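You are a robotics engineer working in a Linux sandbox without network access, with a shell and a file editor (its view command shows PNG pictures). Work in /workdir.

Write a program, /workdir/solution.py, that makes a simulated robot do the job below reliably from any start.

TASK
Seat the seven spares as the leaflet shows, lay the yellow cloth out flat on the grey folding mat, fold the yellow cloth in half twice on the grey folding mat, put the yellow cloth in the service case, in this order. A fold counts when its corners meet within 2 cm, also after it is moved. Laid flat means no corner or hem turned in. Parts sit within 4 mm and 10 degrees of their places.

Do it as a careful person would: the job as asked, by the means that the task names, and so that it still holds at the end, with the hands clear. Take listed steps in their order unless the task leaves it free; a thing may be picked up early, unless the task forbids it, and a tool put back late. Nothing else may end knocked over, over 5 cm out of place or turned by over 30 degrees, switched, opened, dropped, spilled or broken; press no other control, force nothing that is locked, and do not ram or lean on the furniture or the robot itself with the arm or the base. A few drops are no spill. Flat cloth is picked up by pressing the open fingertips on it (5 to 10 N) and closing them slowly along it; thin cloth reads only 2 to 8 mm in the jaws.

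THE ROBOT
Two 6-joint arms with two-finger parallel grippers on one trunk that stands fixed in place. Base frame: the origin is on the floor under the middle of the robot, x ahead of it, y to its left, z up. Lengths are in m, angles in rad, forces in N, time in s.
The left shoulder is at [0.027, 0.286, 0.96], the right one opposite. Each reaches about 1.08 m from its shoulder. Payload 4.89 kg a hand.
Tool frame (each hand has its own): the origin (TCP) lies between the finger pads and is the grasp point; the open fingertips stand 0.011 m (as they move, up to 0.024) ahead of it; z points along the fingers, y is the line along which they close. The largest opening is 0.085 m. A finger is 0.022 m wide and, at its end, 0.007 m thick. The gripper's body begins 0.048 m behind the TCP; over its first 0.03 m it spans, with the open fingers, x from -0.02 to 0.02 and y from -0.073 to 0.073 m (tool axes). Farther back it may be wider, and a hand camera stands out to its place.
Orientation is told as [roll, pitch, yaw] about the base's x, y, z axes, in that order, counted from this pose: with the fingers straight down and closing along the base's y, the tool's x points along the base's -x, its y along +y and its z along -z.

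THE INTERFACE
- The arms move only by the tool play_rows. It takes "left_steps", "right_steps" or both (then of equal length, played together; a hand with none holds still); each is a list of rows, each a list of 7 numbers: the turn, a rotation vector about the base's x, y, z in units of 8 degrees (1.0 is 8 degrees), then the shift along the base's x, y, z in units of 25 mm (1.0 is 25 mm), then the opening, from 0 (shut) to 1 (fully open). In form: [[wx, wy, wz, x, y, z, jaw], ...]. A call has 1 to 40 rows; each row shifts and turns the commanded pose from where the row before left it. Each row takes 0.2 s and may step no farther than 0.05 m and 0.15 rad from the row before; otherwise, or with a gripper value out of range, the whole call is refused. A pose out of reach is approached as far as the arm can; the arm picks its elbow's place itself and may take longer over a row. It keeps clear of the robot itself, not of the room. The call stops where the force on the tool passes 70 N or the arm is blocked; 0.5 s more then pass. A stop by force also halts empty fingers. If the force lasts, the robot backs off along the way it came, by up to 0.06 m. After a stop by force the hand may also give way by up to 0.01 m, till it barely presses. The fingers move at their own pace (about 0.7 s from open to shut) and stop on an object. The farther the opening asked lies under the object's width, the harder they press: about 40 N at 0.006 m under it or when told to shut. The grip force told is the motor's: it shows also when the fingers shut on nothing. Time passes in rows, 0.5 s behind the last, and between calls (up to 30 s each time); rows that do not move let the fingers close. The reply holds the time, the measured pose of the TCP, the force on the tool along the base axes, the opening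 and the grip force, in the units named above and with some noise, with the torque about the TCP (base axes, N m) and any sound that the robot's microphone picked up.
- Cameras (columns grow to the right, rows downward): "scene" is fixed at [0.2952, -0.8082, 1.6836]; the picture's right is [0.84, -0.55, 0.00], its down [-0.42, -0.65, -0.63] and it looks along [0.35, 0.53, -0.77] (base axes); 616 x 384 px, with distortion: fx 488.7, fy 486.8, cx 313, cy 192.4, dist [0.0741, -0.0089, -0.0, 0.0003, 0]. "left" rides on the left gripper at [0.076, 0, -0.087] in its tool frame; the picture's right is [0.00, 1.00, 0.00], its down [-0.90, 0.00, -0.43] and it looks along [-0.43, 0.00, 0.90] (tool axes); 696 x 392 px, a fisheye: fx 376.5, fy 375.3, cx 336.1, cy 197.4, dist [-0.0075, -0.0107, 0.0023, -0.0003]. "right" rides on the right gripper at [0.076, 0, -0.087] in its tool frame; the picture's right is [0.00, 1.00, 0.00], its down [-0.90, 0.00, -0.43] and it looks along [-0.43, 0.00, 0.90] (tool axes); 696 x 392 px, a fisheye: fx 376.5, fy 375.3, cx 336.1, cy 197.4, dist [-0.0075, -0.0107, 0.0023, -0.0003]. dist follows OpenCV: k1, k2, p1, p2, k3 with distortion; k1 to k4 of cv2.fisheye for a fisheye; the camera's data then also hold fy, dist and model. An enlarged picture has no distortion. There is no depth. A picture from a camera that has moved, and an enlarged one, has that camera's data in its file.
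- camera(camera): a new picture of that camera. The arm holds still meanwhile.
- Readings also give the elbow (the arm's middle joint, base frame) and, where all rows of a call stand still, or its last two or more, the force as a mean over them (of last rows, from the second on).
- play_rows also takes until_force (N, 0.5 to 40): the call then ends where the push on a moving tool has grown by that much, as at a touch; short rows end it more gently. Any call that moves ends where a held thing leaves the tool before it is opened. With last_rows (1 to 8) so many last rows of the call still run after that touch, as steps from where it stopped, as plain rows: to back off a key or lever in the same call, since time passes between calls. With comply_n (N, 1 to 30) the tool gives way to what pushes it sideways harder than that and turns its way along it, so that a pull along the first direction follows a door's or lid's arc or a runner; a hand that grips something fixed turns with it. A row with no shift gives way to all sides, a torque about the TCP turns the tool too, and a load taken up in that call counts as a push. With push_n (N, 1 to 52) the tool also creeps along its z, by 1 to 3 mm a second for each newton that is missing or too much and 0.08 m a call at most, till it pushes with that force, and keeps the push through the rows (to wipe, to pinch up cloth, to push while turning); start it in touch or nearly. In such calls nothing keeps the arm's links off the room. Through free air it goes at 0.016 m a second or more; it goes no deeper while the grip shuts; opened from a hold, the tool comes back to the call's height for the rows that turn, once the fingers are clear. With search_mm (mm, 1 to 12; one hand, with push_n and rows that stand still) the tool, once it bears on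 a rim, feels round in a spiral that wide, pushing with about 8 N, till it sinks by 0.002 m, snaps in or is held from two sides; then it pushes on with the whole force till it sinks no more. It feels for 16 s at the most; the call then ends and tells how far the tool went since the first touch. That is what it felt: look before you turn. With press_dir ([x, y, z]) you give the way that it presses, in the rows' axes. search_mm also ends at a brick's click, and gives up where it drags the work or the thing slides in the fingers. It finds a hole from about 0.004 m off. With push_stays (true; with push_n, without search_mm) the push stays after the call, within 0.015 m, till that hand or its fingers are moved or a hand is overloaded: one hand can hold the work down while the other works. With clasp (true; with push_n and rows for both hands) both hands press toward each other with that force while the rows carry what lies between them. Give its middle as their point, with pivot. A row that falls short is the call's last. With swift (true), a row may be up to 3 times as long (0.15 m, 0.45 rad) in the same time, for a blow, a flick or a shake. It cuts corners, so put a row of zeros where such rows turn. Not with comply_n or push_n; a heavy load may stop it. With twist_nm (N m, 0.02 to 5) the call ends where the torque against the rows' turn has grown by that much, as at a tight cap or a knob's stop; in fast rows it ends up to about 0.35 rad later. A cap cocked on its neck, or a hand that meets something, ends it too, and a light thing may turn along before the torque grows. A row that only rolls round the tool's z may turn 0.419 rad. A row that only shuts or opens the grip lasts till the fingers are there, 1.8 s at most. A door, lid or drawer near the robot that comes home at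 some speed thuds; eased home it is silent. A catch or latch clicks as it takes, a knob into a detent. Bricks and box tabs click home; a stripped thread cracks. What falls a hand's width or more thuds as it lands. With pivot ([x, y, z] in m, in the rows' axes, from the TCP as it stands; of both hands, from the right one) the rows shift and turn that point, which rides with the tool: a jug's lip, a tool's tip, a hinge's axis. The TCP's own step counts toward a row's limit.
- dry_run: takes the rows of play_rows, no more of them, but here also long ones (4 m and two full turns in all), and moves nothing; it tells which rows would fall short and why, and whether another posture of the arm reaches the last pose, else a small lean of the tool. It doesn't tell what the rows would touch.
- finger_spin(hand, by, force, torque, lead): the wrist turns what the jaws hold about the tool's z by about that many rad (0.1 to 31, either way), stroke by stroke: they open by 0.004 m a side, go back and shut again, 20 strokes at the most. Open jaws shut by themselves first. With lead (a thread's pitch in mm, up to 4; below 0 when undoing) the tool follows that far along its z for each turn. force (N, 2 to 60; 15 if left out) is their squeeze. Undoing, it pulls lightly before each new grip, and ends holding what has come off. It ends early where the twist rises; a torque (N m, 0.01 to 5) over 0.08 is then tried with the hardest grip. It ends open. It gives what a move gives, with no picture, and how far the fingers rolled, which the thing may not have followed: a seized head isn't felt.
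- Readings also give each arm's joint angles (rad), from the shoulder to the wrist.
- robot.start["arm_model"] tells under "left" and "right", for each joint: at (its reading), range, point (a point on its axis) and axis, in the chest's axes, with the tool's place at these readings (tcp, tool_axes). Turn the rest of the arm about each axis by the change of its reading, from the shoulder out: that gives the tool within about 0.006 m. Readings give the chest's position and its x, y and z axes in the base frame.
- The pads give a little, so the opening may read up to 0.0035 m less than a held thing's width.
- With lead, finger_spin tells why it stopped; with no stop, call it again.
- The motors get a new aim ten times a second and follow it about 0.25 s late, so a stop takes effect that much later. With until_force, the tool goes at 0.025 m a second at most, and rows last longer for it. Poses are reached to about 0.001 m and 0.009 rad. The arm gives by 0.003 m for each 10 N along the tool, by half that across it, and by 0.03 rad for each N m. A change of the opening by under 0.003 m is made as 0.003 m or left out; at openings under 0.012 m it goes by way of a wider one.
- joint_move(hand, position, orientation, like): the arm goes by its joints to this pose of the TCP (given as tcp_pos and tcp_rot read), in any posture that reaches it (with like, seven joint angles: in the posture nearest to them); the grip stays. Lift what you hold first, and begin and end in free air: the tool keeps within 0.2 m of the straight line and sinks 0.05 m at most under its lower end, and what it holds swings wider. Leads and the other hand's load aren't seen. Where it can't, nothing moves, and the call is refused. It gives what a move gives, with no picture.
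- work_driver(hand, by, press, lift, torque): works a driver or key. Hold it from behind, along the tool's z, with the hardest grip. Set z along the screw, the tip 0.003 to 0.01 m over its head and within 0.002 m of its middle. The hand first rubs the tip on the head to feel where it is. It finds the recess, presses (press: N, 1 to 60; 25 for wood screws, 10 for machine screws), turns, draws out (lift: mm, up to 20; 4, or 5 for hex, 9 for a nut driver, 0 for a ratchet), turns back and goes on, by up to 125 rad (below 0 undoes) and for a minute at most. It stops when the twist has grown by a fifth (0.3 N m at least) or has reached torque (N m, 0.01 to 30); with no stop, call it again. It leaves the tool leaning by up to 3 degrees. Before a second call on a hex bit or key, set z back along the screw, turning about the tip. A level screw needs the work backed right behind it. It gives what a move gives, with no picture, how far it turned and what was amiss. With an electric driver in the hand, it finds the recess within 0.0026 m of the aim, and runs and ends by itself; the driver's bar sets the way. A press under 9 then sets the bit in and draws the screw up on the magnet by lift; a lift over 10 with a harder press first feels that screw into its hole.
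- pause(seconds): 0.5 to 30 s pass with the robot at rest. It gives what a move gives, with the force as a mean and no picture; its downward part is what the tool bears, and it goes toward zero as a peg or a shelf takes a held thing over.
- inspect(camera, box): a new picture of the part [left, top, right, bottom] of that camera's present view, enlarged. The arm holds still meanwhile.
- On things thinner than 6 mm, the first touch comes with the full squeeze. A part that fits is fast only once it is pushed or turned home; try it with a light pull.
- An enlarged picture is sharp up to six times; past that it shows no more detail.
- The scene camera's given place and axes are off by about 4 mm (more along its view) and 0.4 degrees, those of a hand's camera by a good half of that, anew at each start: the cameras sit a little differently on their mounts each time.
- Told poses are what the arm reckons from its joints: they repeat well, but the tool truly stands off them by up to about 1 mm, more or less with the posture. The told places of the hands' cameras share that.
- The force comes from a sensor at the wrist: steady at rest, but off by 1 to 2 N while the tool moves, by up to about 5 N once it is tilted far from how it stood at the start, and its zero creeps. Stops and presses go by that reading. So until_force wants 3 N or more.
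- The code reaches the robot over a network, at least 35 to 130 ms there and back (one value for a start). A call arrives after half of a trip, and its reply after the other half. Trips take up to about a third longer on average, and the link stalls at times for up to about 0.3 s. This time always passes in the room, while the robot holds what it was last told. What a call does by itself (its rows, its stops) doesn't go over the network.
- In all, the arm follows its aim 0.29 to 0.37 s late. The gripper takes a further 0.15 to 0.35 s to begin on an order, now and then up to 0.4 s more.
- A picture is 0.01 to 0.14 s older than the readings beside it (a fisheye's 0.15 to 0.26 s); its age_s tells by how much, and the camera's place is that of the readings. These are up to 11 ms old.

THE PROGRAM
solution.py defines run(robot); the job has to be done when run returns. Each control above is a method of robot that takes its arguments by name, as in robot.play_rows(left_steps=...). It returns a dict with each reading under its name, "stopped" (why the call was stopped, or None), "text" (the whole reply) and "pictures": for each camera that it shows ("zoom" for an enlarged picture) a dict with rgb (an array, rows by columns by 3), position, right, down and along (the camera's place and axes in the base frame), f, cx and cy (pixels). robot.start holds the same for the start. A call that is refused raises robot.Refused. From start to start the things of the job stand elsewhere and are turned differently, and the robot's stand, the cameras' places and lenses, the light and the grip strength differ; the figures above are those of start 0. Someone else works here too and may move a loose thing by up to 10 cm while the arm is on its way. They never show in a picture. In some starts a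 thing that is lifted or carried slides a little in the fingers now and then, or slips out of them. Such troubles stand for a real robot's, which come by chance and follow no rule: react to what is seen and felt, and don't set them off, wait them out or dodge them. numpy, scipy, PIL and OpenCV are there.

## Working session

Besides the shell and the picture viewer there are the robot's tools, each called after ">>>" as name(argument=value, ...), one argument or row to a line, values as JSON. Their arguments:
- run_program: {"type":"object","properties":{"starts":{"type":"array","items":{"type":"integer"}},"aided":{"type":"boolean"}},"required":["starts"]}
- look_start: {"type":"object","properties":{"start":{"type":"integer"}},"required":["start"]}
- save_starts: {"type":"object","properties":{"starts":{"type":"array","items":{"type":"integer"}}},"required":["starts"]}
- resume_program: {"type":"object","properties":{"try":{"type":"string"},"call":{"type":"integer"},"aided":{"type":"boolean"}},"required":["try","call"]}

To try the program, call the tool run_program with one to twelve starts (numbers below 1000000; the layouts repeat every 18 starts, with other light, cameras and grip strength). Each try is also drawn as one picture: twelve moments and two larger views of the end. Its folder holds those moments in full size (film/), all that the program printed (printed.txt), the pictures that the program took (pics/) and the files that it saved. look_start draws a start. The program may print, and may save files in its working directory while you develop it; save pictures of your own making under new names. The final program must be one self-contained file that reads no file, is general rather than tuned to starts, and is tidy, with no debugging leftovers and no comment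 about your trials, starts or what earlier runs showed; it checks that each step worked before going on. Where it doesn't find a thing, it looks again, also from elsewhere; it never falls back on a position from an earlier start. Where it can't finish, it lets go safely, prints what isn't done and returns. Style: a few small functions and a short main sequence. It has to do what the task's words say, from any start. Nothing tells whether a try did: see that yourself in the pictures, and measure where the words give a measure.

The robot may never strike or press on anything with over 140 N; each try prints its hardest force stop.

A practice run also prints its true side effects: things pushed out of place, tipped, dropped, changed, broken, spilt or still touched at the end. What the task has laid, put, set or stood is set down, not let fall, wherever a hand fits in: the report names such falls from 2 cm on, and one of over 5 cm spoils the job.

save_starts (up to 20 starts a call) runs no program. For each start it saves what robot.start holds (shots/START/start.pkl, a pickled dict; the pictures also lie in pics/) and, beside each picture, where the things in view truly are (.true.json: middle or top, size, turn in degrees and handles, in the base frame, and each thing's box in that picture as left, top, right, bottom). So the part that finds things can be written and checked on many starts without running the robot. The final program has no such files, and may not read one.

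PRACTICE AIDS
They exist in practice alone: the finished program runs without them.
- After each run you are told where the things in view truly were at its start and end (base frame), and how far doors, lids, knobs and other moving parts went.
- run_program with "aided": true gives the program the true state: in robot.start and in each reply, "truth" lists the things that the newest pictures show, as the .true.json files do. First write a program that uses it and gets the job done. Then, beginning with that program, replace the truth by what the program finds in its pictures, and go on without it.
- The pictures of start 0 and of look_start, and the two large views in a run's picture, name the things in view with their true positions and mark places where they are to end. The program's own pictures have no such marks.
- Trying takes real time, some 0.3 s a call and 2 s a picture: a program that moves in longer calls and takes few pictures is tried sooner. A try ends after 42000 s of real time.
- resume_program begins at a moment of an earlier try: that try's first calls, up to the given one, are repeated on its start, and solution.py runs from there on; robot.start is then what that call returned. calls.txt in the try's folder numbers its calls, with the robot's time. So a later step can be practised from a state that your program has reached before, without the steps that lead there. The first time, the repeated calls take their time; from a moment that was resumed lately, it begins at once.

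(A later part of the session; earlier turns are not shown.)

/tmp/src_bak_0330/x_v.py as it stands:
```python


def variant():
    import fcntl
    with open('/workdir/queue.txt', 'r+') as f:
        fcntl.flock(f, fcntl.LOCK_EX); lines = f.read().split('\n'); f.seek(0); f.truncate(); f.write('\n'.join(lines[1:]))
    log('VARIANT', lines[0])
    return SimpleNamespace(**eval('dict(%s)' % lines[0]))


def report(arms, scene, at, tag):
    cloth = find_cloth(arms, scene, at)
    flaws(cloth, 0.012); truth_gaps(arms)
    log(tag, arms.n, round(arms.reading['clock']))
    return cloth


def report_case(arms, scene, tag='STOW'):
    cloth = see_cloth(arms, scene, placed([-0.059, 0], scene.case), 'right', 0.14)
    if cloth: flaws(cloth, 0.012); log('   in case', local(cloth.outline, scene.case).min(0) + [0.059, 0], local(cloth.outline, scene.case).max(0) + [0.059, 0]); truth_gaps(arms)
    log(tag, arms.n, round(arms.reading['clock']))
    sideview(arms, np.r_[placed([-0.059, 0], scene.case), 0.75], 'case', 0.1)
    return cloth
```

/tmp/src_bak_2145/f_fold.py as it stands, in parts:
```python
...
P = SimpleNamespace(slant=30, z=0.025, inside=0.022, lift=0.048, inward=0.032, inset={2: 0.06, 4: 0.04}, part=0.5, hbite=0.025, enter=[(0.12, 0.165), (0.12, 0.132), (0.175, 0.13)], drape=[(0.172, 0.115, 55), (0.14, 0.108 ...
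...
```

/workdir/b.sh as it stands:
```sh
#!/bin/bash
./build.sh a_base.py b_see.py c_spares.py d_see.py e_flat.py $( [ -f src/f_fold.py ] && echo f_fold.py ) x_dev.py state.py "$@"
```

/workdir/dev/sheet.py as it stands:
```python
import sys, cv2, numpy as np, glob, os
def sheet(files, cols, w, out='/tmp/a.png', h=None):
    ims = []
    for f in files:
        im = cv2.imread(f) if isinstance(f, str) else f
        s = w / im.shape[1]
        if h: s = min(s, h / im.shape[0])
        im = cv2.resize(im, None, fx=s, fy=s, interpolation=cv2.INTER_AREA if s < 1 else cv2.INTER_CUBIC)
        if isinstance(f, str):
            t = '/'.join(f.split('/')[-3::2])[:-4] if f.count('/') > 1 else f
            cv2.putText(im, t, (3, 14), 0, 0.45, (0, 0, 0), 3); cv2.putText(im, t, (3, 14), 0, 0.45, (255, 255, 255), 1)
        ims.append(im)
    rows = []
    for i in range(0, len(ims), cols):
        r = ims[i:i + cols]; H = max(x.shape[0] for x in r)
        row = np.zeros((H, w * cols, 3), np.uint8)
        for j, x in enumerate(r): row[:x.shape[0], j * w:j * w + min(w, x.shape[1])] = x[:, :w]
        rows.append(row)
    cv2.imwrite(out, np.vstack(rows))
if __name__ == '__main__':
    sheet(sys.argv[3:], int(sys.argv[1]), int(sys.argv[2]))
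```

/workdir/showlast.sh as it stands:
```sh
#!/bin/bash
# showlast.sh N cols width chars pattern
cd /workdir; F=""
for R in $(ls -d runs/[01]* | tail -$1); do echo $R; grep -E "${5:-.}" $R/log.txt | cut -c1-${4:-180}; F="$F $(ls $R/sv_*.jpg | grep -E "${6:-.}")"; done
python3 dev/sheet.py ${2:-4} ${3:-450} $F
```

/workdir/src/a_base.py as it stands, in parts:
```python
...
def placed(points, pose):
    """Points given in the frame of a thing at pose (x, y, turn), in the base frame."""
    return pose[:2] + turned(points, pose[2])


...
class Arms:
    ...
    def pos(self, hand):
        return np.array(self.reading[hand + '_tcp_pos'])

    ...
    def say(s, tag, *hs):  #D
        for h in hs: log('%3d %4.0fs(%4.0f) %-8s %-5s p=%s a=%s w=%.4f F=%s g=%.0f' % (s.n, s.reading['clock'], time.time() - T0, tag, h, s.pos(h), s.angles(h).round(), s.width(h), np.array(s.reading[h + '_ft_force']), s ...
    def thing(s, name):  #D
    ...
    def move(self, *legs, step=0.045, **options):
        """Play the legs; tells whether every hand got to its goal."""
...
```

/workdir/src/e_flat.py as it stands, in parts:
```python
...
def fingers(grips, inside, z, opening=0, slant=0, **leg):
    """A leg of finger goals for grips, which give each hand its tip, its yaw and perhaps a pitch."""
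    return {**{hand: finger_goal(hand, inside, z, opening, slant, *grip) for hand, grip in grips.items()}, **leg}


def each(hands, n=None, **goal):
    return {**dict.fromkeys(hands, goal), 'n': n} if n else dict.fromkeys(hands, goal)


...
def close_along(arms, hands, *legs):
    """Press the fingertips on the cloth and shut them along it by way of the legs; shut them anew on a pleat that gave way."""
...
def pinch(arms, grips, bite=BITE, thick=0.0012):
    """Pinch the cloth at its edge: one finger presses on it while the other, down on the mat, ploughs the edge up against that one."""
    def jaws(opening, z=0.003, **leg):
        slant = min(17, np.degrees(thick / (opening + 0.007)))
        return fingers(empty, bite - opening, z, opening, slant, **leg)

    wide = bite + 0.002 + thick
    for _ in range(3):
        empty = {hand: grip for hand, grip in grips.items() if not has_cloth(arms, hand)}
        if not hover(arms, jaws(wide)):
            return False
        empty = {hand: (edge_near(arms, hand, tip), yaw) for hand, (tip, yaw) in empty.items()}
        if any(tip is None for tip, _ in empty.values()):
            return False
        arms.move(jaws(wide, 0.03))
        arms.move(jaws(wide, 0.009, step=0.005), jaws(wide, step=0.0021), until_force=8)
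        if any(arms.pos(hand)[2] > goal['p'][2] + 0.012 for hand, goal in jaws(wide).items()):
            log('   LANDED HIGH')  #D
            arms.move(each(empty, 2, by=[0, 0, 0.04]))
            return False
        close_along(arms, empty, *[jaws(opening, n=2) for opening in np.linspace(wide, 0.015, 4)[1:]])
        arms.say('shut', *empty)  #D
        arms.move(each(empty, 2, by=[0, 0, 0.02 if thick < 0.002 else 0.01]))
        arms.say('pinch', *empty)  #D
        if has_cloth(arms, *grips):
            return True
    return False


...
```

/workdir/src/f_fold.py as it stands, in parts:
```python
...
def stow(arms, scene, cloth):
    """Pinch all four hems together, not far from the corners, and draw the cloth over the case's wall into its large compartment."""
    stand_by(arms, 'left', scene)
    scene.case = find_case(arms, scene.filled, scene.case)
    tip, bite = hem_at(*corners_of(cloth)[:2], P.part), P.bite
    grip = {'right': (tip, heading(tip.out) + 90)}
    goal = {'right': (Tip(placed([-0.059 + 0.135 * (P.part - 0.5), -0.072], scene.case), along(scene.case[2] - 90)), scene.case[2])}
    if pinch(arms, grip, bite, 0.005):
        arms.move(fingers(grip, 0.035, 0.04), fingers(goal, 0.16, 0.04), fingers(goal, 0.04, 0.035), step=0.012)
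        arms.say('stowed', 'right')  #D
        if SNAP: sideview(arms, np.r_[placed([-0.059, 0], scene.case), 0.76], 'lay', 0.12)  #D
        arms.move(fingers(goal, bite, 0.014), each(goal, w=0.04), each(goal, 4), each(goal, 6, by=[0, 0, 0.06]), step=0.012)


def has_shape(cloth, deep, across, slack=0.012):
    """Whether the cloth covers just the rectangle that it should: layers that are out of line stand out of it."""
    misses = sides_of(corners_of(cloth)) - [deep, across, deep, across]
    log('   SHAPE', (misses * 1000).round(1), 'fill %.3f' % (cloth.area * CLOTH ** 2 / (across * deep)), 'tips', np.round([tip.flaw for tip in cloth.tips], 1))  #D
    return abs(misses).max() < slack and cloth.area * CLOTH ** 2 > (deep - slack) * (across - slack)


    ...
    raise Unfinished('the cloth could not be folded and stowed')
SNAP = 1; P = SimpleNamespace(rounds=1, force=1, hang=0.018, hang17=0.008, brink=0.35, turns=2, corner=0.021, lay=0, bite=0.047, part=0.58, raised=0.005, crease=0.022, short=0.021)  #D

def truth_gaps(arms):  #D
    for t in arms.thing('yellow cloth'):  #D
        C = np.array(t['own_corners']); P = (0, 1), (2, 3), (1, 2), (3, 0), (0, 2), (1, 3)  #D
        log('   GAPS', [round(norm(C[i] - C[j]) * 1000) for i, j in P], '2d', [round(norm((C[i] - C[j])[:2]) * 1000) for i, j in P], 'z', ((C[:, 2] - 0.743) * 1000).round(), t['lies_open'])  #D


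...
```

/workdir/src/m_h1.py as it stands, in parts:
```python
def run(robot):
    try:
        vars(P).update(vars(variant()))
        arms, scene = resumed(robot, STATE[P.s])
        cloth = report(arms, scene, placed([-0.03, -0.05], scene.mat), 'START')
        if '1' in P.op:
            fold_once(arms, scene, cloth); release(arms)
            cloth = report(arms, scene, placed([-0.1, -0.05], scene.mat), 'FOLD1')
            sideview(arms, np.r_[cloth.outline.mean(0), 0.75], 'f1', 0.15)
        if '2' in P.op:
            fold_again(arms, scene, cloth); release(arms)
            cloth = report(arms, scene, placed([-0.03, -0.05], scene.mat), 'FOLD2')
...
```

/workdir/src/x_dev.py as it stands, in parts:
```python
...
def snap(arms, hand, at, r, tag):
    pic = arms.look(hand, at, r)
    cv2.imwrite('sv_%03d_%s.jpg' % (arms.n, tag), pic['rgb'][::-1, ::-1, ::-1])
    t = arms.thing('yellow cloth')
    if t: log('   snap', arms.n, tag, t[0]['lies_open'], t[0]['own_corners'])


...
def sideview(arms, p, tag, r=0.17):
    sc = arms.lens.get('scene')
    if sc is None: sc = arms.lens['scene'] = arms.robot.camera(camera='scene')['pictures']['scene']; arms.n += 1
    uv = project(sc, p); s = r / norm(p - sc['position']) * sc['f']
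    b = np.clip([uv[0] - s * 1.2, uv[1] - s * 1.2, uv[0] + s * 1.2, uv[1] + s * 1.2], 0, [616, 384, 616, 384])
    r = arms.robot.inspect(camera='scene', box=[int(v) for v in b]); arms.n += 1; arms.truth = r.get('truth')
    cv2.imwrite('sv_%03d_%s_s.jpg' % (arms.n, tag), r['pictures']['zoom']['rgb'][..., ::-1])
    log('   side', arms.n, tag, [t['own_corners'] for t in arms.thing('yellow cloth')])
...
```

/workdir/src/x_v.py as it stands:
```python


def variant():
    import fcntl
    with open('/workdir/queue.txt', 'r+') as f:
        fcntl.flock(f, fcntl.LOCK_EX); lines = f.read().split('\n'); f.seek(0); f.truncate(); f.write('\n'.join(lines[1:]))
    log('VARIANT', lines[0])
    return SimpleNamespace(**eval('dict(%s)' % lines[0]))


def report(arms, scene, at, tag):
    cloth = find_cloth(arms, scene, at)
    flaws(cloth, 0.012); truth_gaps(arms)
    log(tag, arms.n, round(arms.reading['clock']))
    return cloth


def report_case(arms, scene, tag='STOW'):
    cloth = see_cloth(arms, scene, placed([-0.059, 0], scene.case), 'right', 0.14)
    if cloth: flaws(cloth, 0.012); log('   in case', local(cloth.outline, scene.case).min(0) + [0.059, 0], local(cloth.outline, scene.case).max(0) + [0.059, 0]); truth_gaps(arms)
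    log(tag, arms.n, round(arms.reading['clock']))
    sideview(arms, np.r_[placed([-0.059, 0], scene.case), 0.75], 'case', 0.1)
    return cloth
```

```bash
cd /workdir; for s in 108 109 111 116 121; do echo == $s; sed -n '/^FLAT/,/^FOLD1/p' runs/128_start$s/log.txt | grep -E "far grip| up |draped|cloth|gathered" | cut -c1-190; done; for s in 93 98 91 92 95 97 99; do echo == 107 $s $((s%18)); sed -n '/^FLAT/,/^FOLD1/p' runs/107_start$s/log.txt | grep -E "cloth" | cut -c1-190; done
```

```text
== 108
   far grip 0.04 0.0
190  386s( 754) gathered left  p=[ 0.8016 -0.0147  0.7824] a=[ 1. -0. -0.] w=0.0024 F=[ 0.   0.3 -0.4] g=39
190  386s( 754) gathered right p=[ 0.5464 -0.0172  0.7841] a=[ 1.  0. -0.] w=0.0024 F=[0.6 0.6 0.4] g=40
191  390s( 765) up       left  p=[ 0.7498 -0.1609  0.9176] a=[ -0.  -0. -25.] w=0.0024 F=[ 0.6 -0.1 -0.2] g=39
191  390s( 765) up       right p=[ 0.4941 -0.1605  0.9173] a=[ -0.  -0. -25.] w=0.0024 F=[ 0.7  0.3 -0.2] g=40
192  394s( 779) draped   left  p=[0.7197 0.0181 0.7777] a=[  0.  -0. -45.] w=0.0024 F=[ 0.5 -1.3  0.3] g=38
192  394s( 779) draped   right p=[0.4636 0.0176 0.7781] a=[ -0.   0. -45.] w=0.0024 F=[ 0.8  0.4 -0.3] g=40
   cloth 197 left area 0.52 0.51 [[0.735, -0.115, 0.743], [0.46, -0.121, 0.737], [0.455, -0.12, 0.736], [0.726, -0.119, 0.746]]
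== 109
   far grip 0.04 0.0
212  425s( 825) gathered left  p=[0.9087 0.1444 0.7841] a=[0. 1. 0.] w=0.0025 F=[ 0.1 -1.1 -1.4] g=34
212  425s( 825) gathered right p=[0.6589 0.1425 0.7828] a=[ 0. -0.  0.] w=0.0025 F=[-0.2 -0.8 -1.4] g=34
213  430s( 841) up       left  p=[ 0.8426 -0.0462  0.9175] a=[  0.  -0. -25.] w=0.0025 F=[-0.9 -0.1  0.5] g=33
213  430s( 841) up       right p=[ 0.5929 -0.0463  0.9186] a=[  0.  -0. -25.] w=0.0025 F=[-0.3 -0.7 -0.2] g=34
214  434s( 859) draped   left  p=[0.8132 0.1333 0.7777] a=[  0.  -0. -45.] w=0.0025 F=[-1.5 -0.4  1.3] g=34
214  434s( 859) draped   right p=[0.563  0.1336 0.7778] a=[ -1.   0. -45.] w=0.0025 F=[-2.1 -2.3 -0.9] g=34
   cloth 219 left area 0.52 0.52 [[0.838, 0.007, 0.746], [0.565, -0.006, 0.739], [0.556, -0.004, 0.734], [0.825, -0.007, 0.75]]
== 111
   far grip 0.04 3.0
322  631s(1196) gathered left  p=[0.9086 0.0833 0.7833] a=[3. 3. 0.] w=0.0023 F=[-0.3 -0.7 -0.6] g=23
322  631s(1196) gathered right p=[0.653  0.0681 0.7834] a=[4. 3. 0.] w=0.0023 F=[-1.5  0.  -1.2] g=24
323  636s(1210) up       left  p=[ 0.8484 -0.0905  0.9181] a=[  1.   3. -25.] w=0.0023 F=[-0.2 -0.8  0.1] g=24
323  636s(1210) up       right p=[ 0.5934 -0.0908  0.9178] a=[ -0.   3. -25.] w=0.0023 F=[-1.1 -0.1  0.5] g=24
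324  641s(1229) draped   left  p=[0.8195 0.089  0.7775] a=[ -0.   3. -45.] w=0.0023 F=[-0.9 -1.2  1.8] g=24
324  641s(1229) draped   right p=[0.5642 0.0889 0.7785] a=[ -0.   3. -45.] w=0.0023 F=[-1.1 -0.4  0.7] g=24
   cloth 329 left area 0.52 0.5 [[0.834, -0.043, 0.743], [0.574, -0.049, 0.741], [0.559, -0.049, 0.735], [0.823, -0.048, 0.745]]
== 116
   far grip 0.11 4.0
207  394s( 806) gathered left  p=[0.8805 0.0145 0.7844] a=[ 1.  4. -0.] w=0.0020 F=[-0.2 -0.2 -0.2] g=26
207  394s( 806) gathered right p=[0.6452 0.0089 0.7846] a=[ 1.  4. -0.] w=0.0024 F=[ 0.4  0.2 -0.1] g=26
208  398s( 819) up       left  p=[ 0.8524 -0.0655  0.9181] a=[ 1. 13. -4.] w=0.0020 F=[-0.1 -0.6  0.2] g=26
208  398s( 819) up       right p=[ 0.6193 -0.0768  0.9176] a=[  0.   4. -12.] w=0.0024 F=[ 0.3 -0.2 -0.5] g=26
209  403s( 839) draped   left  p=[0.797  0.0175 0.7784] a=[  0.   4. -45.] w=0.0020 F=[-1.4  0.2 -1.7] g=26
209  403s( 839) draped   right p=[0.5621 0.0179 0.7791] a=[  0.   4. -45.] w=0.0024 F=[ 0.2 -1.4 -0.9] g=25
   cloth 214 left area 0.52 0.5 [[0.832, -0.112, 0.743], [0.559, -0.121, 0.738], [0.552, -0.122, 0.735], [0.826, -0.117, 0.747]]
== 121
   far grip 0.04 0.0
280  582s(1229) gathered left  p=[0.8517 0.1937 0.7829] a=[1. 0. 0.] w=0.0023 F=[-1.1  0.9 -0.2] g=22
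280  582s(1229) gathered right p=[0.5973 0.1909 0.7836] a=[ 1. -0.  0.] w=0.0023 F=[-1.1 -1.1 -0.6] g=22
281  587s(1245) up       left  p=[0.7997 0.0031 0.9173] a=[  0.  -0. -25.] w=0.0023 F=[-2.3  0.2 -1.6] g=22
281  587s(1245) up       right p=[0.5453 0.003  0.9185] a=[  0.  -0. -25.] w=0.0023 F=[ 0.5 -0.5 -0.7] g=22
282  591s(1264) draped   left  p=[0.7707 0.1815 0.7786] a=[ -0.   0. -45.] w=0.0023 F=[-3.8 -2.2 -2.2] g=22
282  591s(1264) draped   right p=[0.5162 0.1796 0.779 ] a=[ -0.   0. -40.] w=0.0023 F=[ 1.1 -0.8 -0.9] g=22
   cloth 287 left area 0.52 0.5 [[0.508, 0.042, 0.739], [0.771, 0.05, 0.758], [0.785, 0.044, 0.744], [0.512, 0.043, 0.739]]
== 107 93 3
   cloth 201 left area 0.52 0.49 [[0.828, -0.052, 0.743], [0.554, -0.048, 0.733], [0.551, -0.05, 0.734], [0.823, -0.051, 0.745]]
== 107 98 8
   cloth 322 left area 0.52 0.53 [[0.555, -0.121, 0.729], [0.547, -0.116, 0.728], [0.812, -0.141, 0.749], [0.827, -0.114, 0.744]]
== 107 91 1
   cloth 265 left area 0.51 0.49 [[0.824, -0.005, 0.743], [0.592, 0.034, 0.742], [0.564, -0.002, 0.725], [0.822, -0.005, 0.748]]
== 107 92 2
   cloth 204 left area 0.51 0.52 [[0.678, -0.006, 0.744], [0.408, -0.003, 0.732], [0.406, 0.023, 0.73], [0.675, -0.006, 0.743]]
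== 107 95 5
   cloth 262 left area 0.52 0.53 [[0.453, -0.049, 0.737], [0.725, -0.047, 0.752], [0.728, -0.049, 0.747], [0.461, -0.042, 0.728]]
== 107 97 7
   cloth 229 left area 0.51 0.49 [[0.5, -0.082, 0.741], [0.5, -0.084, 0.736], [0.774, -0.085, 0.743], [0.766, -0.076, 0.754]]
== 107 99 9
   cloth 168 left area 0.51 0.49 [[0.451, -0.086, 0.733], [0.453, -0.085, 0.733], [0.726, -0.081, 0.743], [0.725, -0.083, 0.753]]
```

```bash
cd /workdir; ls runs/128_start117/ | tail -22 | tr '\n' ' '; sed -n '/^FOLD2/,$p' runs/128_start117/log.txt | cut -c1-200; sed -n '/^FOLD2/,$p' runs/128_start110/log.txt | cut -c1-200;  python3 dev/sheet.py 4 450 $(for s in 117 110 120 108; do ls runs/128_start$s/sv_*_{over,f1_s,lay_s,f2_s}.jpg | sort -t_ -k3; done)
```

```text
sv_175_faces.jpg sv_183_left.jpg sv_183_left.pkl sv_209_faces.jpg sv_211_faces.jpg sv_219_left.jpg sv_219_left.pkl sv_229_left.jpg sv_229_left.pkl sv_243_left.jpg sv_243_left.pkl sv_245_f0_s.jpg sv_256_faces.jpg sv_258_faces.jpg sv_261_over.jpg sv_266_left.jpg sv_266_left.pkl sv_267_f1_s.jpg sv_282_lay_s.jpg sv_286_right.jpg sv_286_right.pkl sv_287_f2_s.jpg FOLD2 2 266 500
   GAPS [8, 9, 8, 8, 4, 10] 2d [8, 8, 6, 8, 2, 10] z [2. 0. 5. 2.] 0.25
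   side 267 f1 [[[0.73, -0.085, 0.745], [0.73, -0.077, 0.743], [0.73, -0.083, 0.748], [0.738, -0.083, 0.745]]]
   case 0.75 [ 0.669  -0.2518  0.0072]
   edge right [1.6]
279  518s(1032) shut     right p=[ 0.6798 -0.053   0.7678] a=[ 1.  0. 13.] w=0.0084 F=[ 1.2 -3.1  6.2] g=31
280  520s(1037) pinch    right p=[ 0.679  -0.0523  0.7747] a=[ 1.  0. 13.] w=0.0084 F=[ 1.3  0.2 -0.4] g=30
281  525s(1061) stowed   right p=[ 0.6217 -0.2829  0.8012] a=[-0. -0. -0.] w=0.0084 F=[ 0.9  0.4 -0.7] g=30
   side 282 lay [[[0.651, -0.298, 0.767], [0.707, -0.2, 0.769], [0.66, -0.301, 0.785], [0.647, -0.31, 0.778]]]
   cloth 286 right area 0.25 0.25 [[0.648, -0.316, 0.745], [0.707, -0.2, 0.769], [0.654, -0.318, 0.747], [0.657, -0.321, 0.745]]
STOW None 286 532
   GAPS [132, 5, 131, 10, 7, 133] 2d [130, 4, 129, 10, 6, 131] z [ 2. 26.  4.  2.] 0.25
   side 287 f2 [[[0.648, -0.316, 0.745], [0.707, -0.2, 0.769], [0.654, -0.318, 0.747], [0.657, -0.321, 0.745]]]
not done the cloth could not be folded and stowed
FOLD2 2 226 419
   GAPS [8, 11, 6, 5, 7, 12] 2d [7, 9, 5, 4, 4, 11] z [1. 5. 7. 0.] 0.27
   side 227 f1 [[[0.678, -0.005, 0.744], [0.685, -0.007, 0.748], [0.68, -0.009, 0.75], [0.676, -0.001, 0.743]]]
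   case 0.65 [ 0.6195 -0.1505 -0.1127]
   edge right [0.4]
239  437s( 799) shut     right p=[0.6287 0.0244 0.7696] a=[-2. -0. 13.] w=0.0079 F=[-1.8 -4.3  7.6] g=27
240  438s( 805) pinch    right p=[0.6286 0.0257 0.7769] a=[-2. -0. 13.] w=0.0072 F=[-0.6  0.9  1.4] g=25
241  443s( 832) stowed   right p=[ 0.5718 -0.1829  0.8012] a=[-0.  0. -0.] w=0.0068 F=[-0.1  0.6  0.6] g=24
   side 242 lay [[[0.617, -0.195, 0.787], [0.622, -0.198, 0.797], [0.616, -0.198, 0.807], [0.616, -0.187, 0.776]]]
   cloth 246 right area 0.27 0.26 [[0.619, -0.216, 0.755], [0.625, -0.214, 0.763], [0.619, -0.22, 0.762], [0.614, -0.204, 0.745]]
   SHAPE [ 3.5 -1.1  0.1  1. ] fill 1.018 tips [0.7 1.7 0.5 0.7]
STOW 3 246 450
   GAPS [10, 24, 9, 16, 8, 23] 2d [6, 17, 8, 13, 4, 15] z [12. 20. 19.  2.] 0.26
   side 247 f2 [[[0.619, -0.216, 0.755], [0.625, -0.214, 0.763], [0.619, -0.22, 0.762], [0.614, -0.204, 0.745]]]
```

View /tmp/a.png

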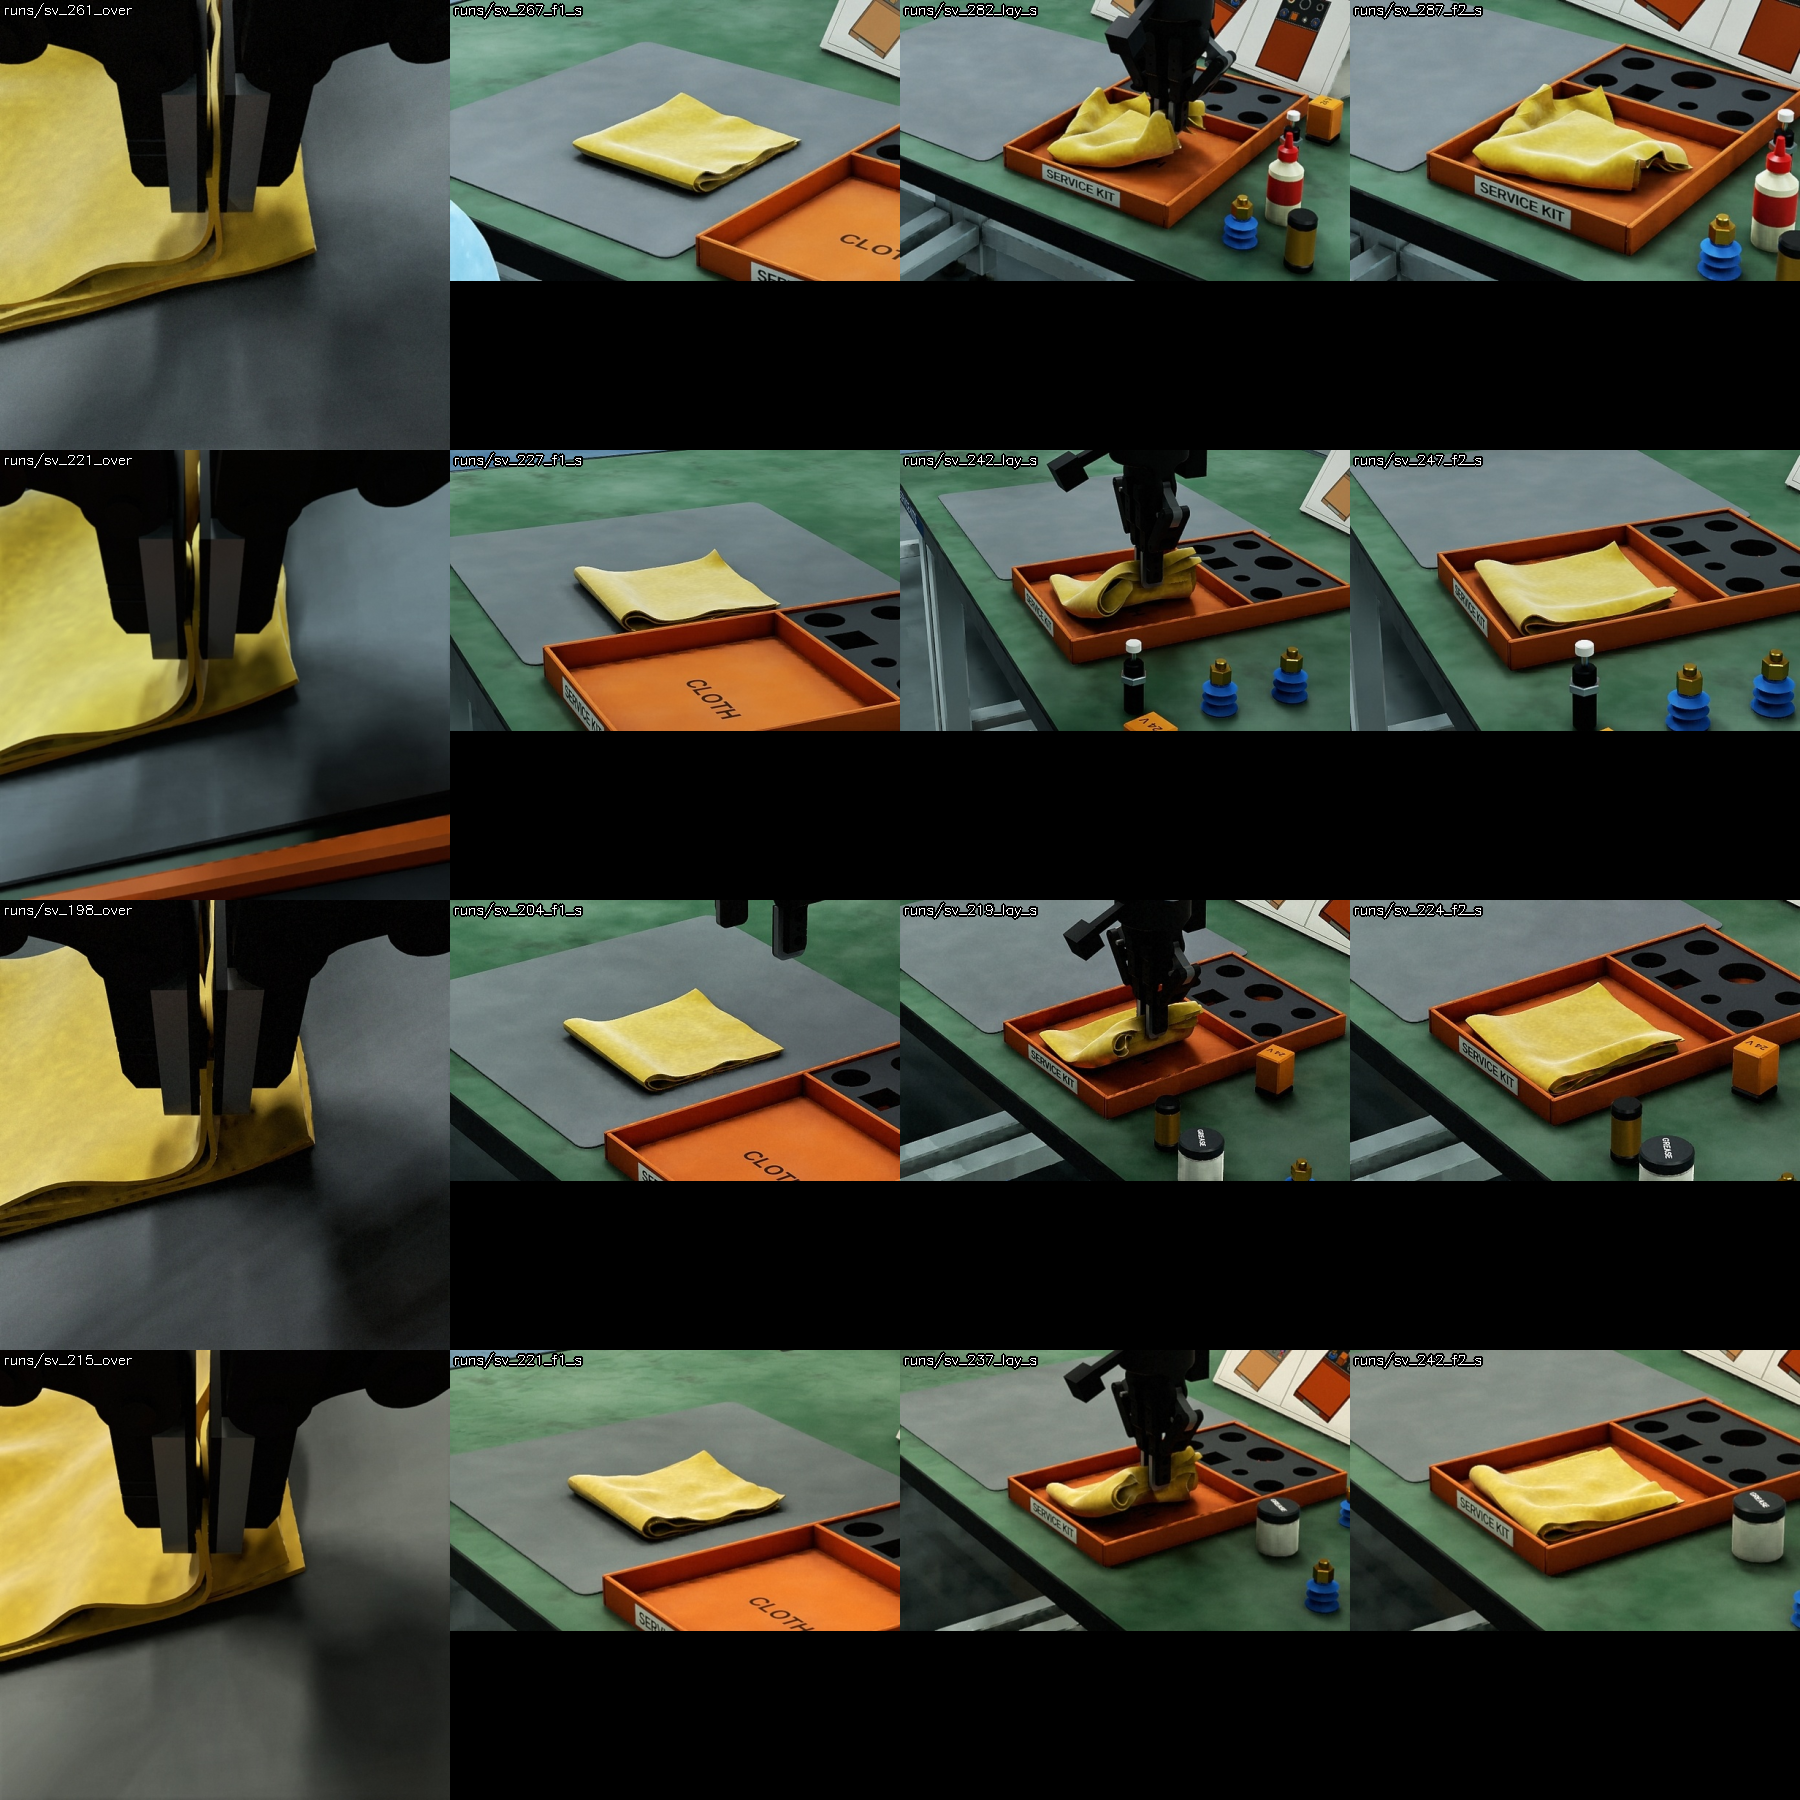

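```bash
cd /workdir; python3 dev/state.py 107 128; python3 - <<'EOF'
s=open('/workdir/src/a_base.py').read()
s=s.replace("w=%.4f F=%s g=%.0f' %","w=%.4f F=%s g=%.0f T=%s' %").replace("s.reading[h + '_finger_force']))  #D","s.reading[h + '_finger_force'], np.array(s.reading[h + '_wrist_torque'])))  #D")
open('/workdir/src/a_base.py','w').write(s)
s=open('/workdir/src/e_flat.py').read()
s=s.replace("        close_along(arms, empty, *[jaws(opening, n=2)","""        if SNAP > 1:  #D
            arms.say('above', *empty); arms.move(each(empty, 6), push_n=7); arms.say('pressed', *empty)  #D
            for o in np.linspace(wide, 0.015, 4)[1:]: arms.move(jaws(o, n=2, z=0), each(empty, 3), push_n=7); arms.say('closing', *empty); snap(arms, 'right', arms.pos('right') - [0, 0, 0.02], 0.05, 'closing'); truth_gaps(arms)  #D
            close_along(arms, empty); arms.move(each(empty, 2, by=[0, 0, 0.01])); return True  #D
        close_along(arms, empty, *[jaws(opening, n=2)""")
open('/workdir/src/e_flat.py','w').write(s)
s=open('/workdir/src/f_fold.py').read()
s=s.replace("pinch(arms, grip, bite, 0.005)","pinch(arms, grip, bite, P.thick)").replace("bite=0.047,","bite=0.047, thick=0.005, snap=1,").replace("fingers(grip, 0.035, 0.04), fingers(goal, 0.16, 0.04), fingers(goal, 0.04, 0.035)","fingers(grip, bite - 0.012, 0.04), fingers(goal, 0.16, 0.04), fingers(goal, bite - 0.007, 0.035)")
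open('/workdir/src/f_fold.py','w').write(s)
s=open('/workdir/src/m_h1.py').read()
s=s.replace("        arms, scene = resumed","        globals()['SNAP'] = P.snap\n        arms, scene = resumed")
open('/workdir/src/m_h1.py','w').write(s)
EOF
./b.sh x_v.py x_s.py m_h1.py; grep -n "close_along(arms, empty, \*" -B8 src/e_flat.py | head -30
cat > queue.txt <<'EOF'
s=117, op='s', bite=0.055, snap=1
s=117, op='s', bite=0.055, snap=2
EOF
```

```text
1737 solution.py
103-        if any(arms.pos(hand)[2] > goal['p'][2] + 0.012 for hand, goal in jaws(wide).items()):
104-            log('   LANDED HIGH')  #D
105-            arms.move(each(empty, 2, by=[0, 0, 0.04]))
106-            return False
107-        if SNAP > 1:  #D
108-            arms.say('above', *empty); arms.move(each(empty, 6), push_n=7); arms.say('pressed', *empty)  #D
109-            for o in np.linspace(wide, 0.015, 4)[1:]: arms.move(jaws(o, n=2, z=0), each(empty, 3), push_n=7); arms.say('closing', *empty); snap(arms, 'right', arms.pos('right') - [0, 0, 0.02], 0.05, 'closing'); truth_gaps(arms)  #D
110-            close_along(arms, empty); arms.move(each(empty, 2, by=[0, 0, 0.01])); return True  #D
111:        close_along(arms, empty, *[jaws(opening, n=2) for opening in np.linspace(wide, 0.015, 4)[1:]])
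```

>>> resume_program(
  try="128_start117",
  call=266,
  aided=true,
)

```text
start 117: the program ran to its end; ended at 533 s after 24 calls; force stops 0; side effects: none; picture: runs/129_start117/film.png
truly, at the start (base frame, m): oil bottle middle [0.596, -0.418, 0.782], turned -74.0 degrees; grease pot middle [0.727, -0.577, 0.762], turned 83.0 degrees; filter cartridge middle [0.535, -0.46, 0.764], turned -36.0 degrees; spare relay middle [0.771, -0.384, 0.762], turned -3.0 degrees; shock absorber middle [0.689, -0.383, 0.77], turned -36.0 degrees; suction cup middle [0.827, -0.437, 0.761], turned 128.0 degrees; suction cup middle [0.541, -0.405, 0.761], turned -92.0 degrees; yellow cloth middle [0.605, 0.3, 0.759], its own corners [[0.655, 0.361, 0.741], [0.65, 0.301, 0.741], [0.519, 0.244, 0.741], [0.649, 0.259, 0.741]], 24% lying open; grey folding mat top [0.688, 0.043, 0.742], turned -90.0 degrees; case top [0.611, -0.25, 0.744], turned -90.0 degrees; service case middle [0.67, -0.25, 0.752], turned -90.0 degrees
truly, at the end (base frame, m): oil bottle middle [0.596, -0.418, 0.782], turned -74.0 degrees; grease pot middle [0.727, -0.577, 0.762], turned 83.0 degrees; filter cartridge middle [0.535, -0.46, 0.764], turned -36.0 degrees; spare relay middle [0.771, -0.384, 0.762], turned -3.0 degrees; shock absorber middle [0.689, -0.383, 0.77], turned -36.0 degrees; suction cup middle [0.827, -0.437, 0.761], turned 128.0 degrees; suction cup middle [0.541, -0.405, 0.761], turned -92.0 degrees; yellow cloth middle [0.609, -0.239, 0.751], its own corners [[0.667, -0.301, 0.745], [0.669, -0.291, 0.745], [0.666, -0.305, 0.756], [0.675, -0.305, 0.751]], 25% lying open; grey folding mat top [0.688, 0.043, 0.742], turned -90.0 degrees; case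 top [0.611, -0.25, 0.744], turned -90.0 degrees; service case middle [0.67, -0.25, 0.752], turned -90.0 degrees; yellow plug middle [0.662, 0.714, 0.747], turned -90.0 degrees
```

>>> resume_program(
  try="128_start117",
  call=266,
  aided=true,
)

```text
start 117: the program ran to its end; ended at 544 s after 34 calls; force stops 0; side effects: none; picture: runs/130_start117/film.png
truly, at the start (base frame, m): oil bottle middle [0.596, -0.418, 0.782], turned -74.0 degrees; grease pot middle [0.727, -0.577, 0.762], turned 83.0 degrees; filter cartridge middle [0.535, -0.46, 0.764], turned -36.0 degrees; spare relay middle [0.771, -0.384, 0.762], turned -3.0 degrees; shock absorber middle [0.689, -0.383, 0.77], turned -36.0 degrees; suction cup middle [0.827, -0.437, 0.761], turned 128.0 degrees; suction cup middle [0.541, -0.405, 0.761], turned -92.0 degrees; yellow cloth middle [0.605, 0.3, 0.759], its own corners [[0.655, 0.361, 0.741], [0.65, 0.301, 0.741], [0.519, 0.244, 0.741], [0.649, 0.259, 0.741]], 24% lying open; grey folding mat top [0.688, 0.043, 0.742], turned -90.0 degrees; case top [0.611, -0.25, 0.744], turned -90.0 degrees; service case middle [0.67, -0.25, 0.752], turned -90.0 degrees
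truly, at the end (base frame, m): oil bottle middle [0.596, -0.418, 0.782], turned -74.0 degrees; grease pot middle [0.727, -0.577, 0.762], turned 83.0 degrees; filter cartridge middle [0.535, -0.46, 0.764], turned -36.0 degrees; spare relay middle [0.771, -0.384, 0.762], turned -3.0 degrees; shock absorber middle [0.689, -0.383, 0.77], turned -36.0 degrees; suction cup middle [0.827, -0.437, 0.761], turned 128.0 degrees; suction cup middle [0.541, -0.405, 0.761], turned -92.0 degrees; yellow cloth middle [0.611, -0.253, 0.752], its own corners [[0.66, -0.315, 0.745], [0.665, -0.28, 0.745], [0.668, -0.317, 0.756], [0.669, -0.318, 0.748]], 24% lying open; grey folding mat top [0.688, 0.043, 0.742], turned -90.0 degrees; case top [0.611, -0.25, 0.744], turned -90.0 degrees; service case middle [0.67, -0.25, 0.752], turned -90.0 degrees; yellow plug middle [0.662, 0.714, 0.747], turned -90.0 degrees
```

```bash
cd /workdir; ./showlast.sh 2 4 450 190 'VARIANT|GAPS|shut|pinch|tighten|hung|lay|above|pressed|closing|edge|Error' 'closing|lay|_right|case'
```

```text
runs/129_start117
VARIANT s=117, op='s', bite=0.055, snap=1
   GAPS [8, 9, 8, 8, 4, 10] 2d [8, 8, 6, 8, 2, 10] z [2. 0. 5. 2.] 0.25
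   edge right [2.]
 15  519s( 843) shut     right p=[ 0.6791 -0.0456  0.7687] a=[ 1.  0. 13.] w=0.0091 F=[ 1.  -3.7  5. ] g=31 T=[-0.11  0.1   0.  ]
 16  520s( 847) pinch    right p=[ 0.6782 -0.0446  0.7754] a=[ 1.  0. 13.] w=0.0076 F=[ 1.2 -0.1 -0.4] g=27 T=[0.   0.15 0.03]
   side 19 lay [[[0.664, -0.288, 0.778], [0.663, -0.285, 0.77], [0.664, -0.293, 0.787], [0.667, -0.297, 0.783]]]
   GAPS [10, 10, 18, 11, 12, 16] 2d [10, 9, 14, 9, 4, 15] z [ 2.  2. 13.  8.] 0.25
runs/130_start117
VARIANT s=117, op='s', bite=0.055, snap=2
   GAPS [8, 9, 8, 8, 4, 10] 2d [8, 8, 6, 8, 2, 10] z [2. 0. 5. 2.] 0.25
   edge right [2.]
 14  516s(  14) above    right p=[ 0.6795 -0.0645  0.7653] a=[1. 0. 4.] w=0.0623 F=[ 0.8  0.6 -0.6] g=0 T=[-0.06  0.11  0.02]
 15  518s(  17) pressed  right p=[ 0.6793 -0.0643  0.7626] a=[1. 0. 4.] w=0.0636 F=[-1.5 -1.   8.2] g=2 T=[-0.36  0.17 -0.02]
 16  520s(  21) closing  right p=[ 0.6794 -0.0594  0.7661] a=[1. 0. 5.] w=0.0477 F=[-0.8 -6.   6.9] g=4 T=[-0.4   0.16 -0.03]
   snap 18 closing 0.25 [[0.729, -0.083, 0.744], [0.729, -0.077, 0.743], [0.729, -0.082, 0.747], [0.737, -0.082, 0.744]]
   GAPS [6, 9, 6, 8, 3, 9] 2d [6, 8, 5, 8, 1, 9] z [1. 0. 4. 1.] 0.25
 19  523s(  30) closing  right p=[ 0.6784 -0.0496  0.7683] a=[ 1. -0.  8.] w=0.0304 F=[-0.9 -5.3  7.2] g=3 T=[-0.23  0.12 -0.04]
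   snap 21 closing 0.24 [[0.725, -0.073, 0.75], [0.725, -0.066, 0.743], [0.727, -0.07, 0.756], [0.732, -0.075, 0.752]]
   GAPS [10, 8, 14, 8, 7, 15] 2d [7, 7, 4, 7, 4, 11] z [ 7.  0. 13.  9.] 0.24
 22  526s(  46) closing  right p=[ 0.6794 -0.0435  0.7694] a=[ 1. -0. 14.] w=0.0144 F=[ 0.5 -0.5  6. ] g=1 T=[0.01 0.12 0.02]
   snap 24 closing 0.21 [[0.721, -0.062, 0.744], [0.721, -0.06, 0.743], [0.724, -0.062, 0.757], [0.728, -0.067, 0.751]]
   GAPS [2, 9, 14, 11, 13, 13] 2d [2, 6, 4, 9, 3, 10] z [ 1.  0. 14.  8.] 0.21
   side 29 lay [[[0.665, -0.29, 0.774], [0.67, -0.281, 0.766], [0.663, -0.294, 0.793], [0.666, -0.299, 0.787]]]
   GAPS [35, 8, 39, 10, 14, 38] 2d [35, 1, 37, 9, 8, 38] z [ 2.  2. 13.  5.] 0.24
```

View /tmp/a.png

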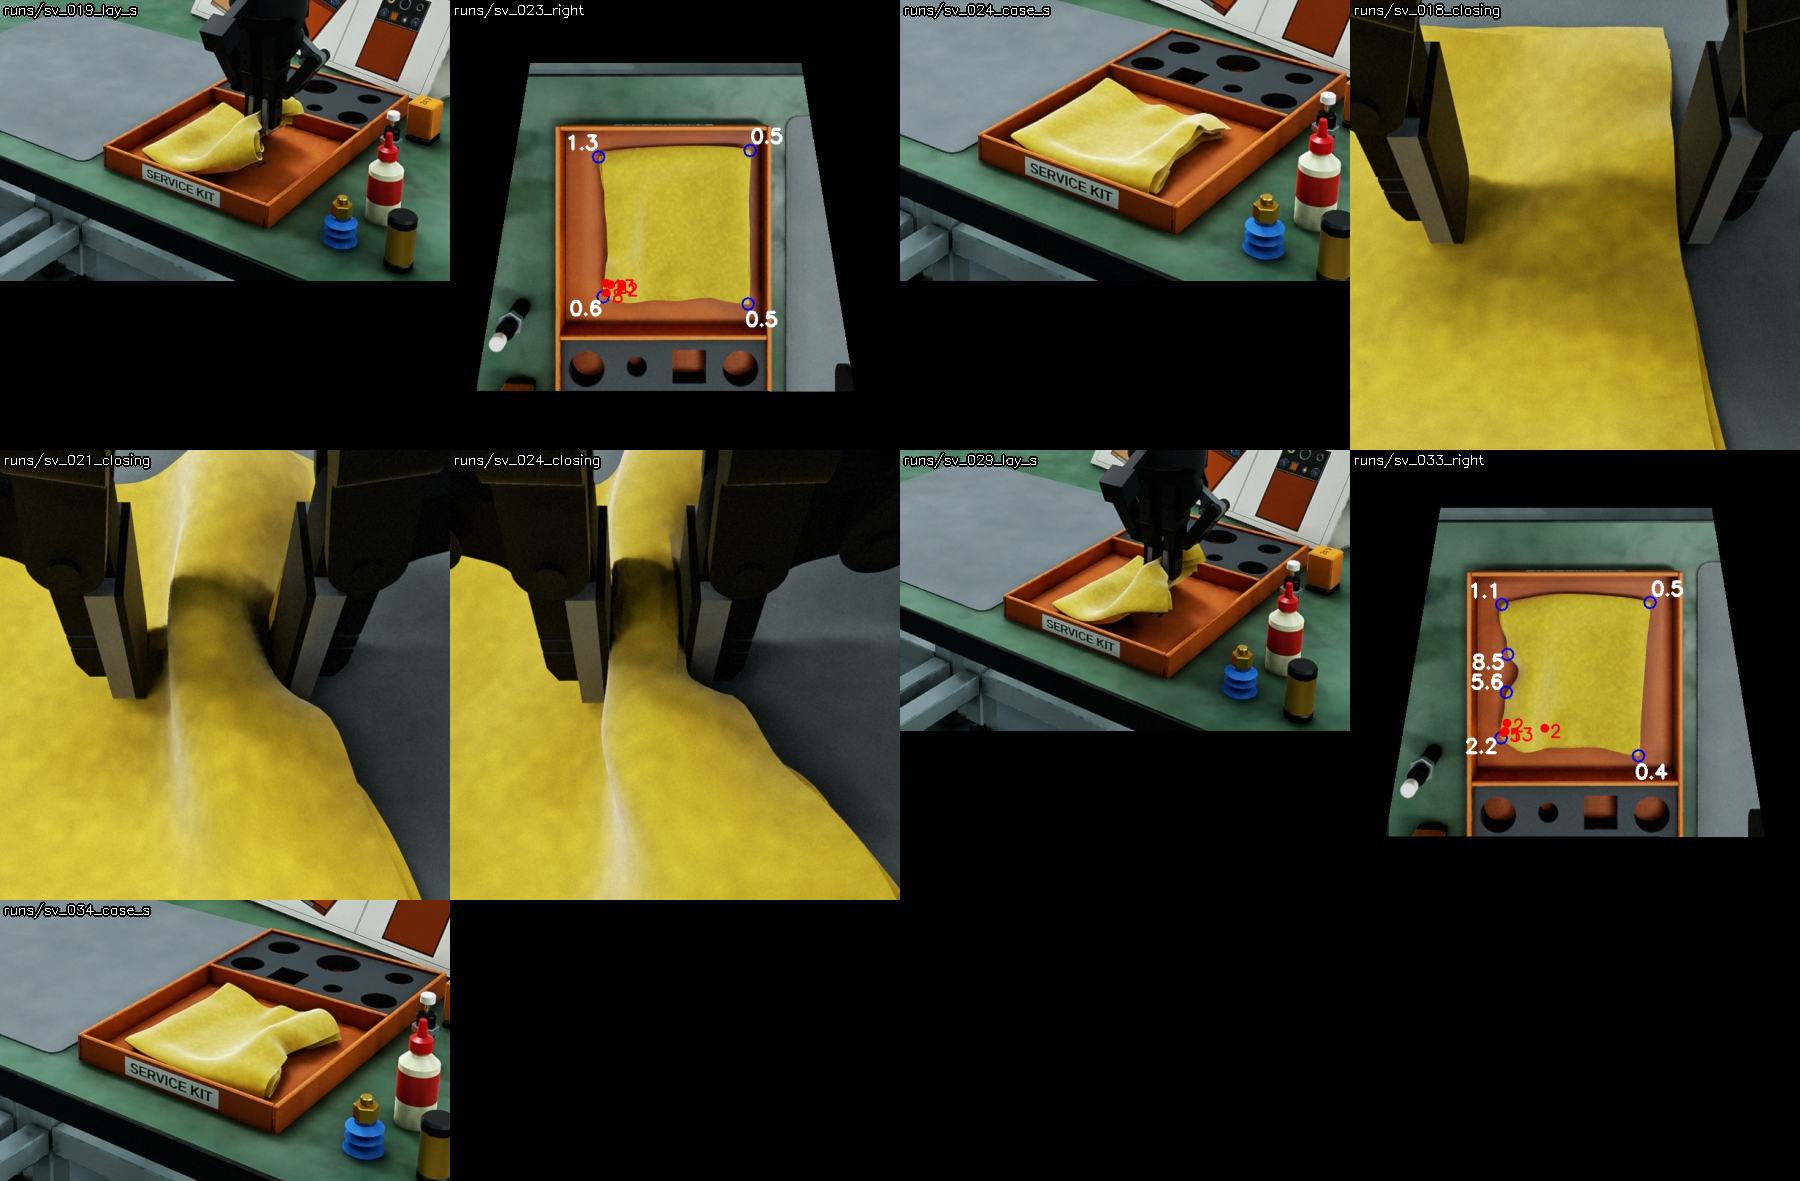

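```bash
cd /workdir; python3 - <<'EOF'
s=open('/workdir/src/f_fold.py').read()
old=s[s.index("        arms.move(fingers(grip, bite - 0.012, 0.04)"):s.index("def has_shape")]
new='''        arms.move(fingers(grip, bite - 0.012, 0.04), fingers(goal, 0.16, 0.04), fingers(goal, bite - 0.007 - P.sweep, 0.035), step=0.012)
        arms.say('stowed', 'right')  #D
        if SNAP: sideview(arms, np.r_[placed([-0.059, 0], scene.case), 0.76], 'lay', 0.12)  #D
        for more, z, opening, slant in P.rel:
            arms.move(fingers(goal, bite + more, z, opening, slant, n=4), each(goal, 2))
            if SNAP > 1: arms.say('rel', 'right'); sideview(arms, np.r_[placed([-0.03, -0.05], scene.case), 0.76], 'rel', 0.06); truth_gaps(arms)  #D
        arms.move(each(goal, 2), each(goal, 6, by=[0, 0, 0.06]))


'''
s=s.replace(old,new).replace("bite=0.047,","sweep=0, rel=[(0, 0.014, 0, 0), (-0.02, 0.014, 0.04, 0)], bite=0.047,")
open('/workdir/src/f_fold.py','w').write(s)
EOF
./b.sh x_v.py x_s.py m_h1.py
cat > queue.txt <<'EOF'
s=117, op='s', bite=0.055, snap=2, sweep=0.005, rel=[(-0.01, 0.022, 0, -25), (-0.003, 0.01, 0, -25), (-0.03, 0.01, 0.04, -25)]
s=117, op='s', bite=0.055, snap=2, sweep=0.008, rel=[(-0.013, 0.016, 0, 0), (0, 0.008, 0, 0), (-0.035, 0.008, 0.04, 0)]
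EOF
```

```text
1740 solution.py
```

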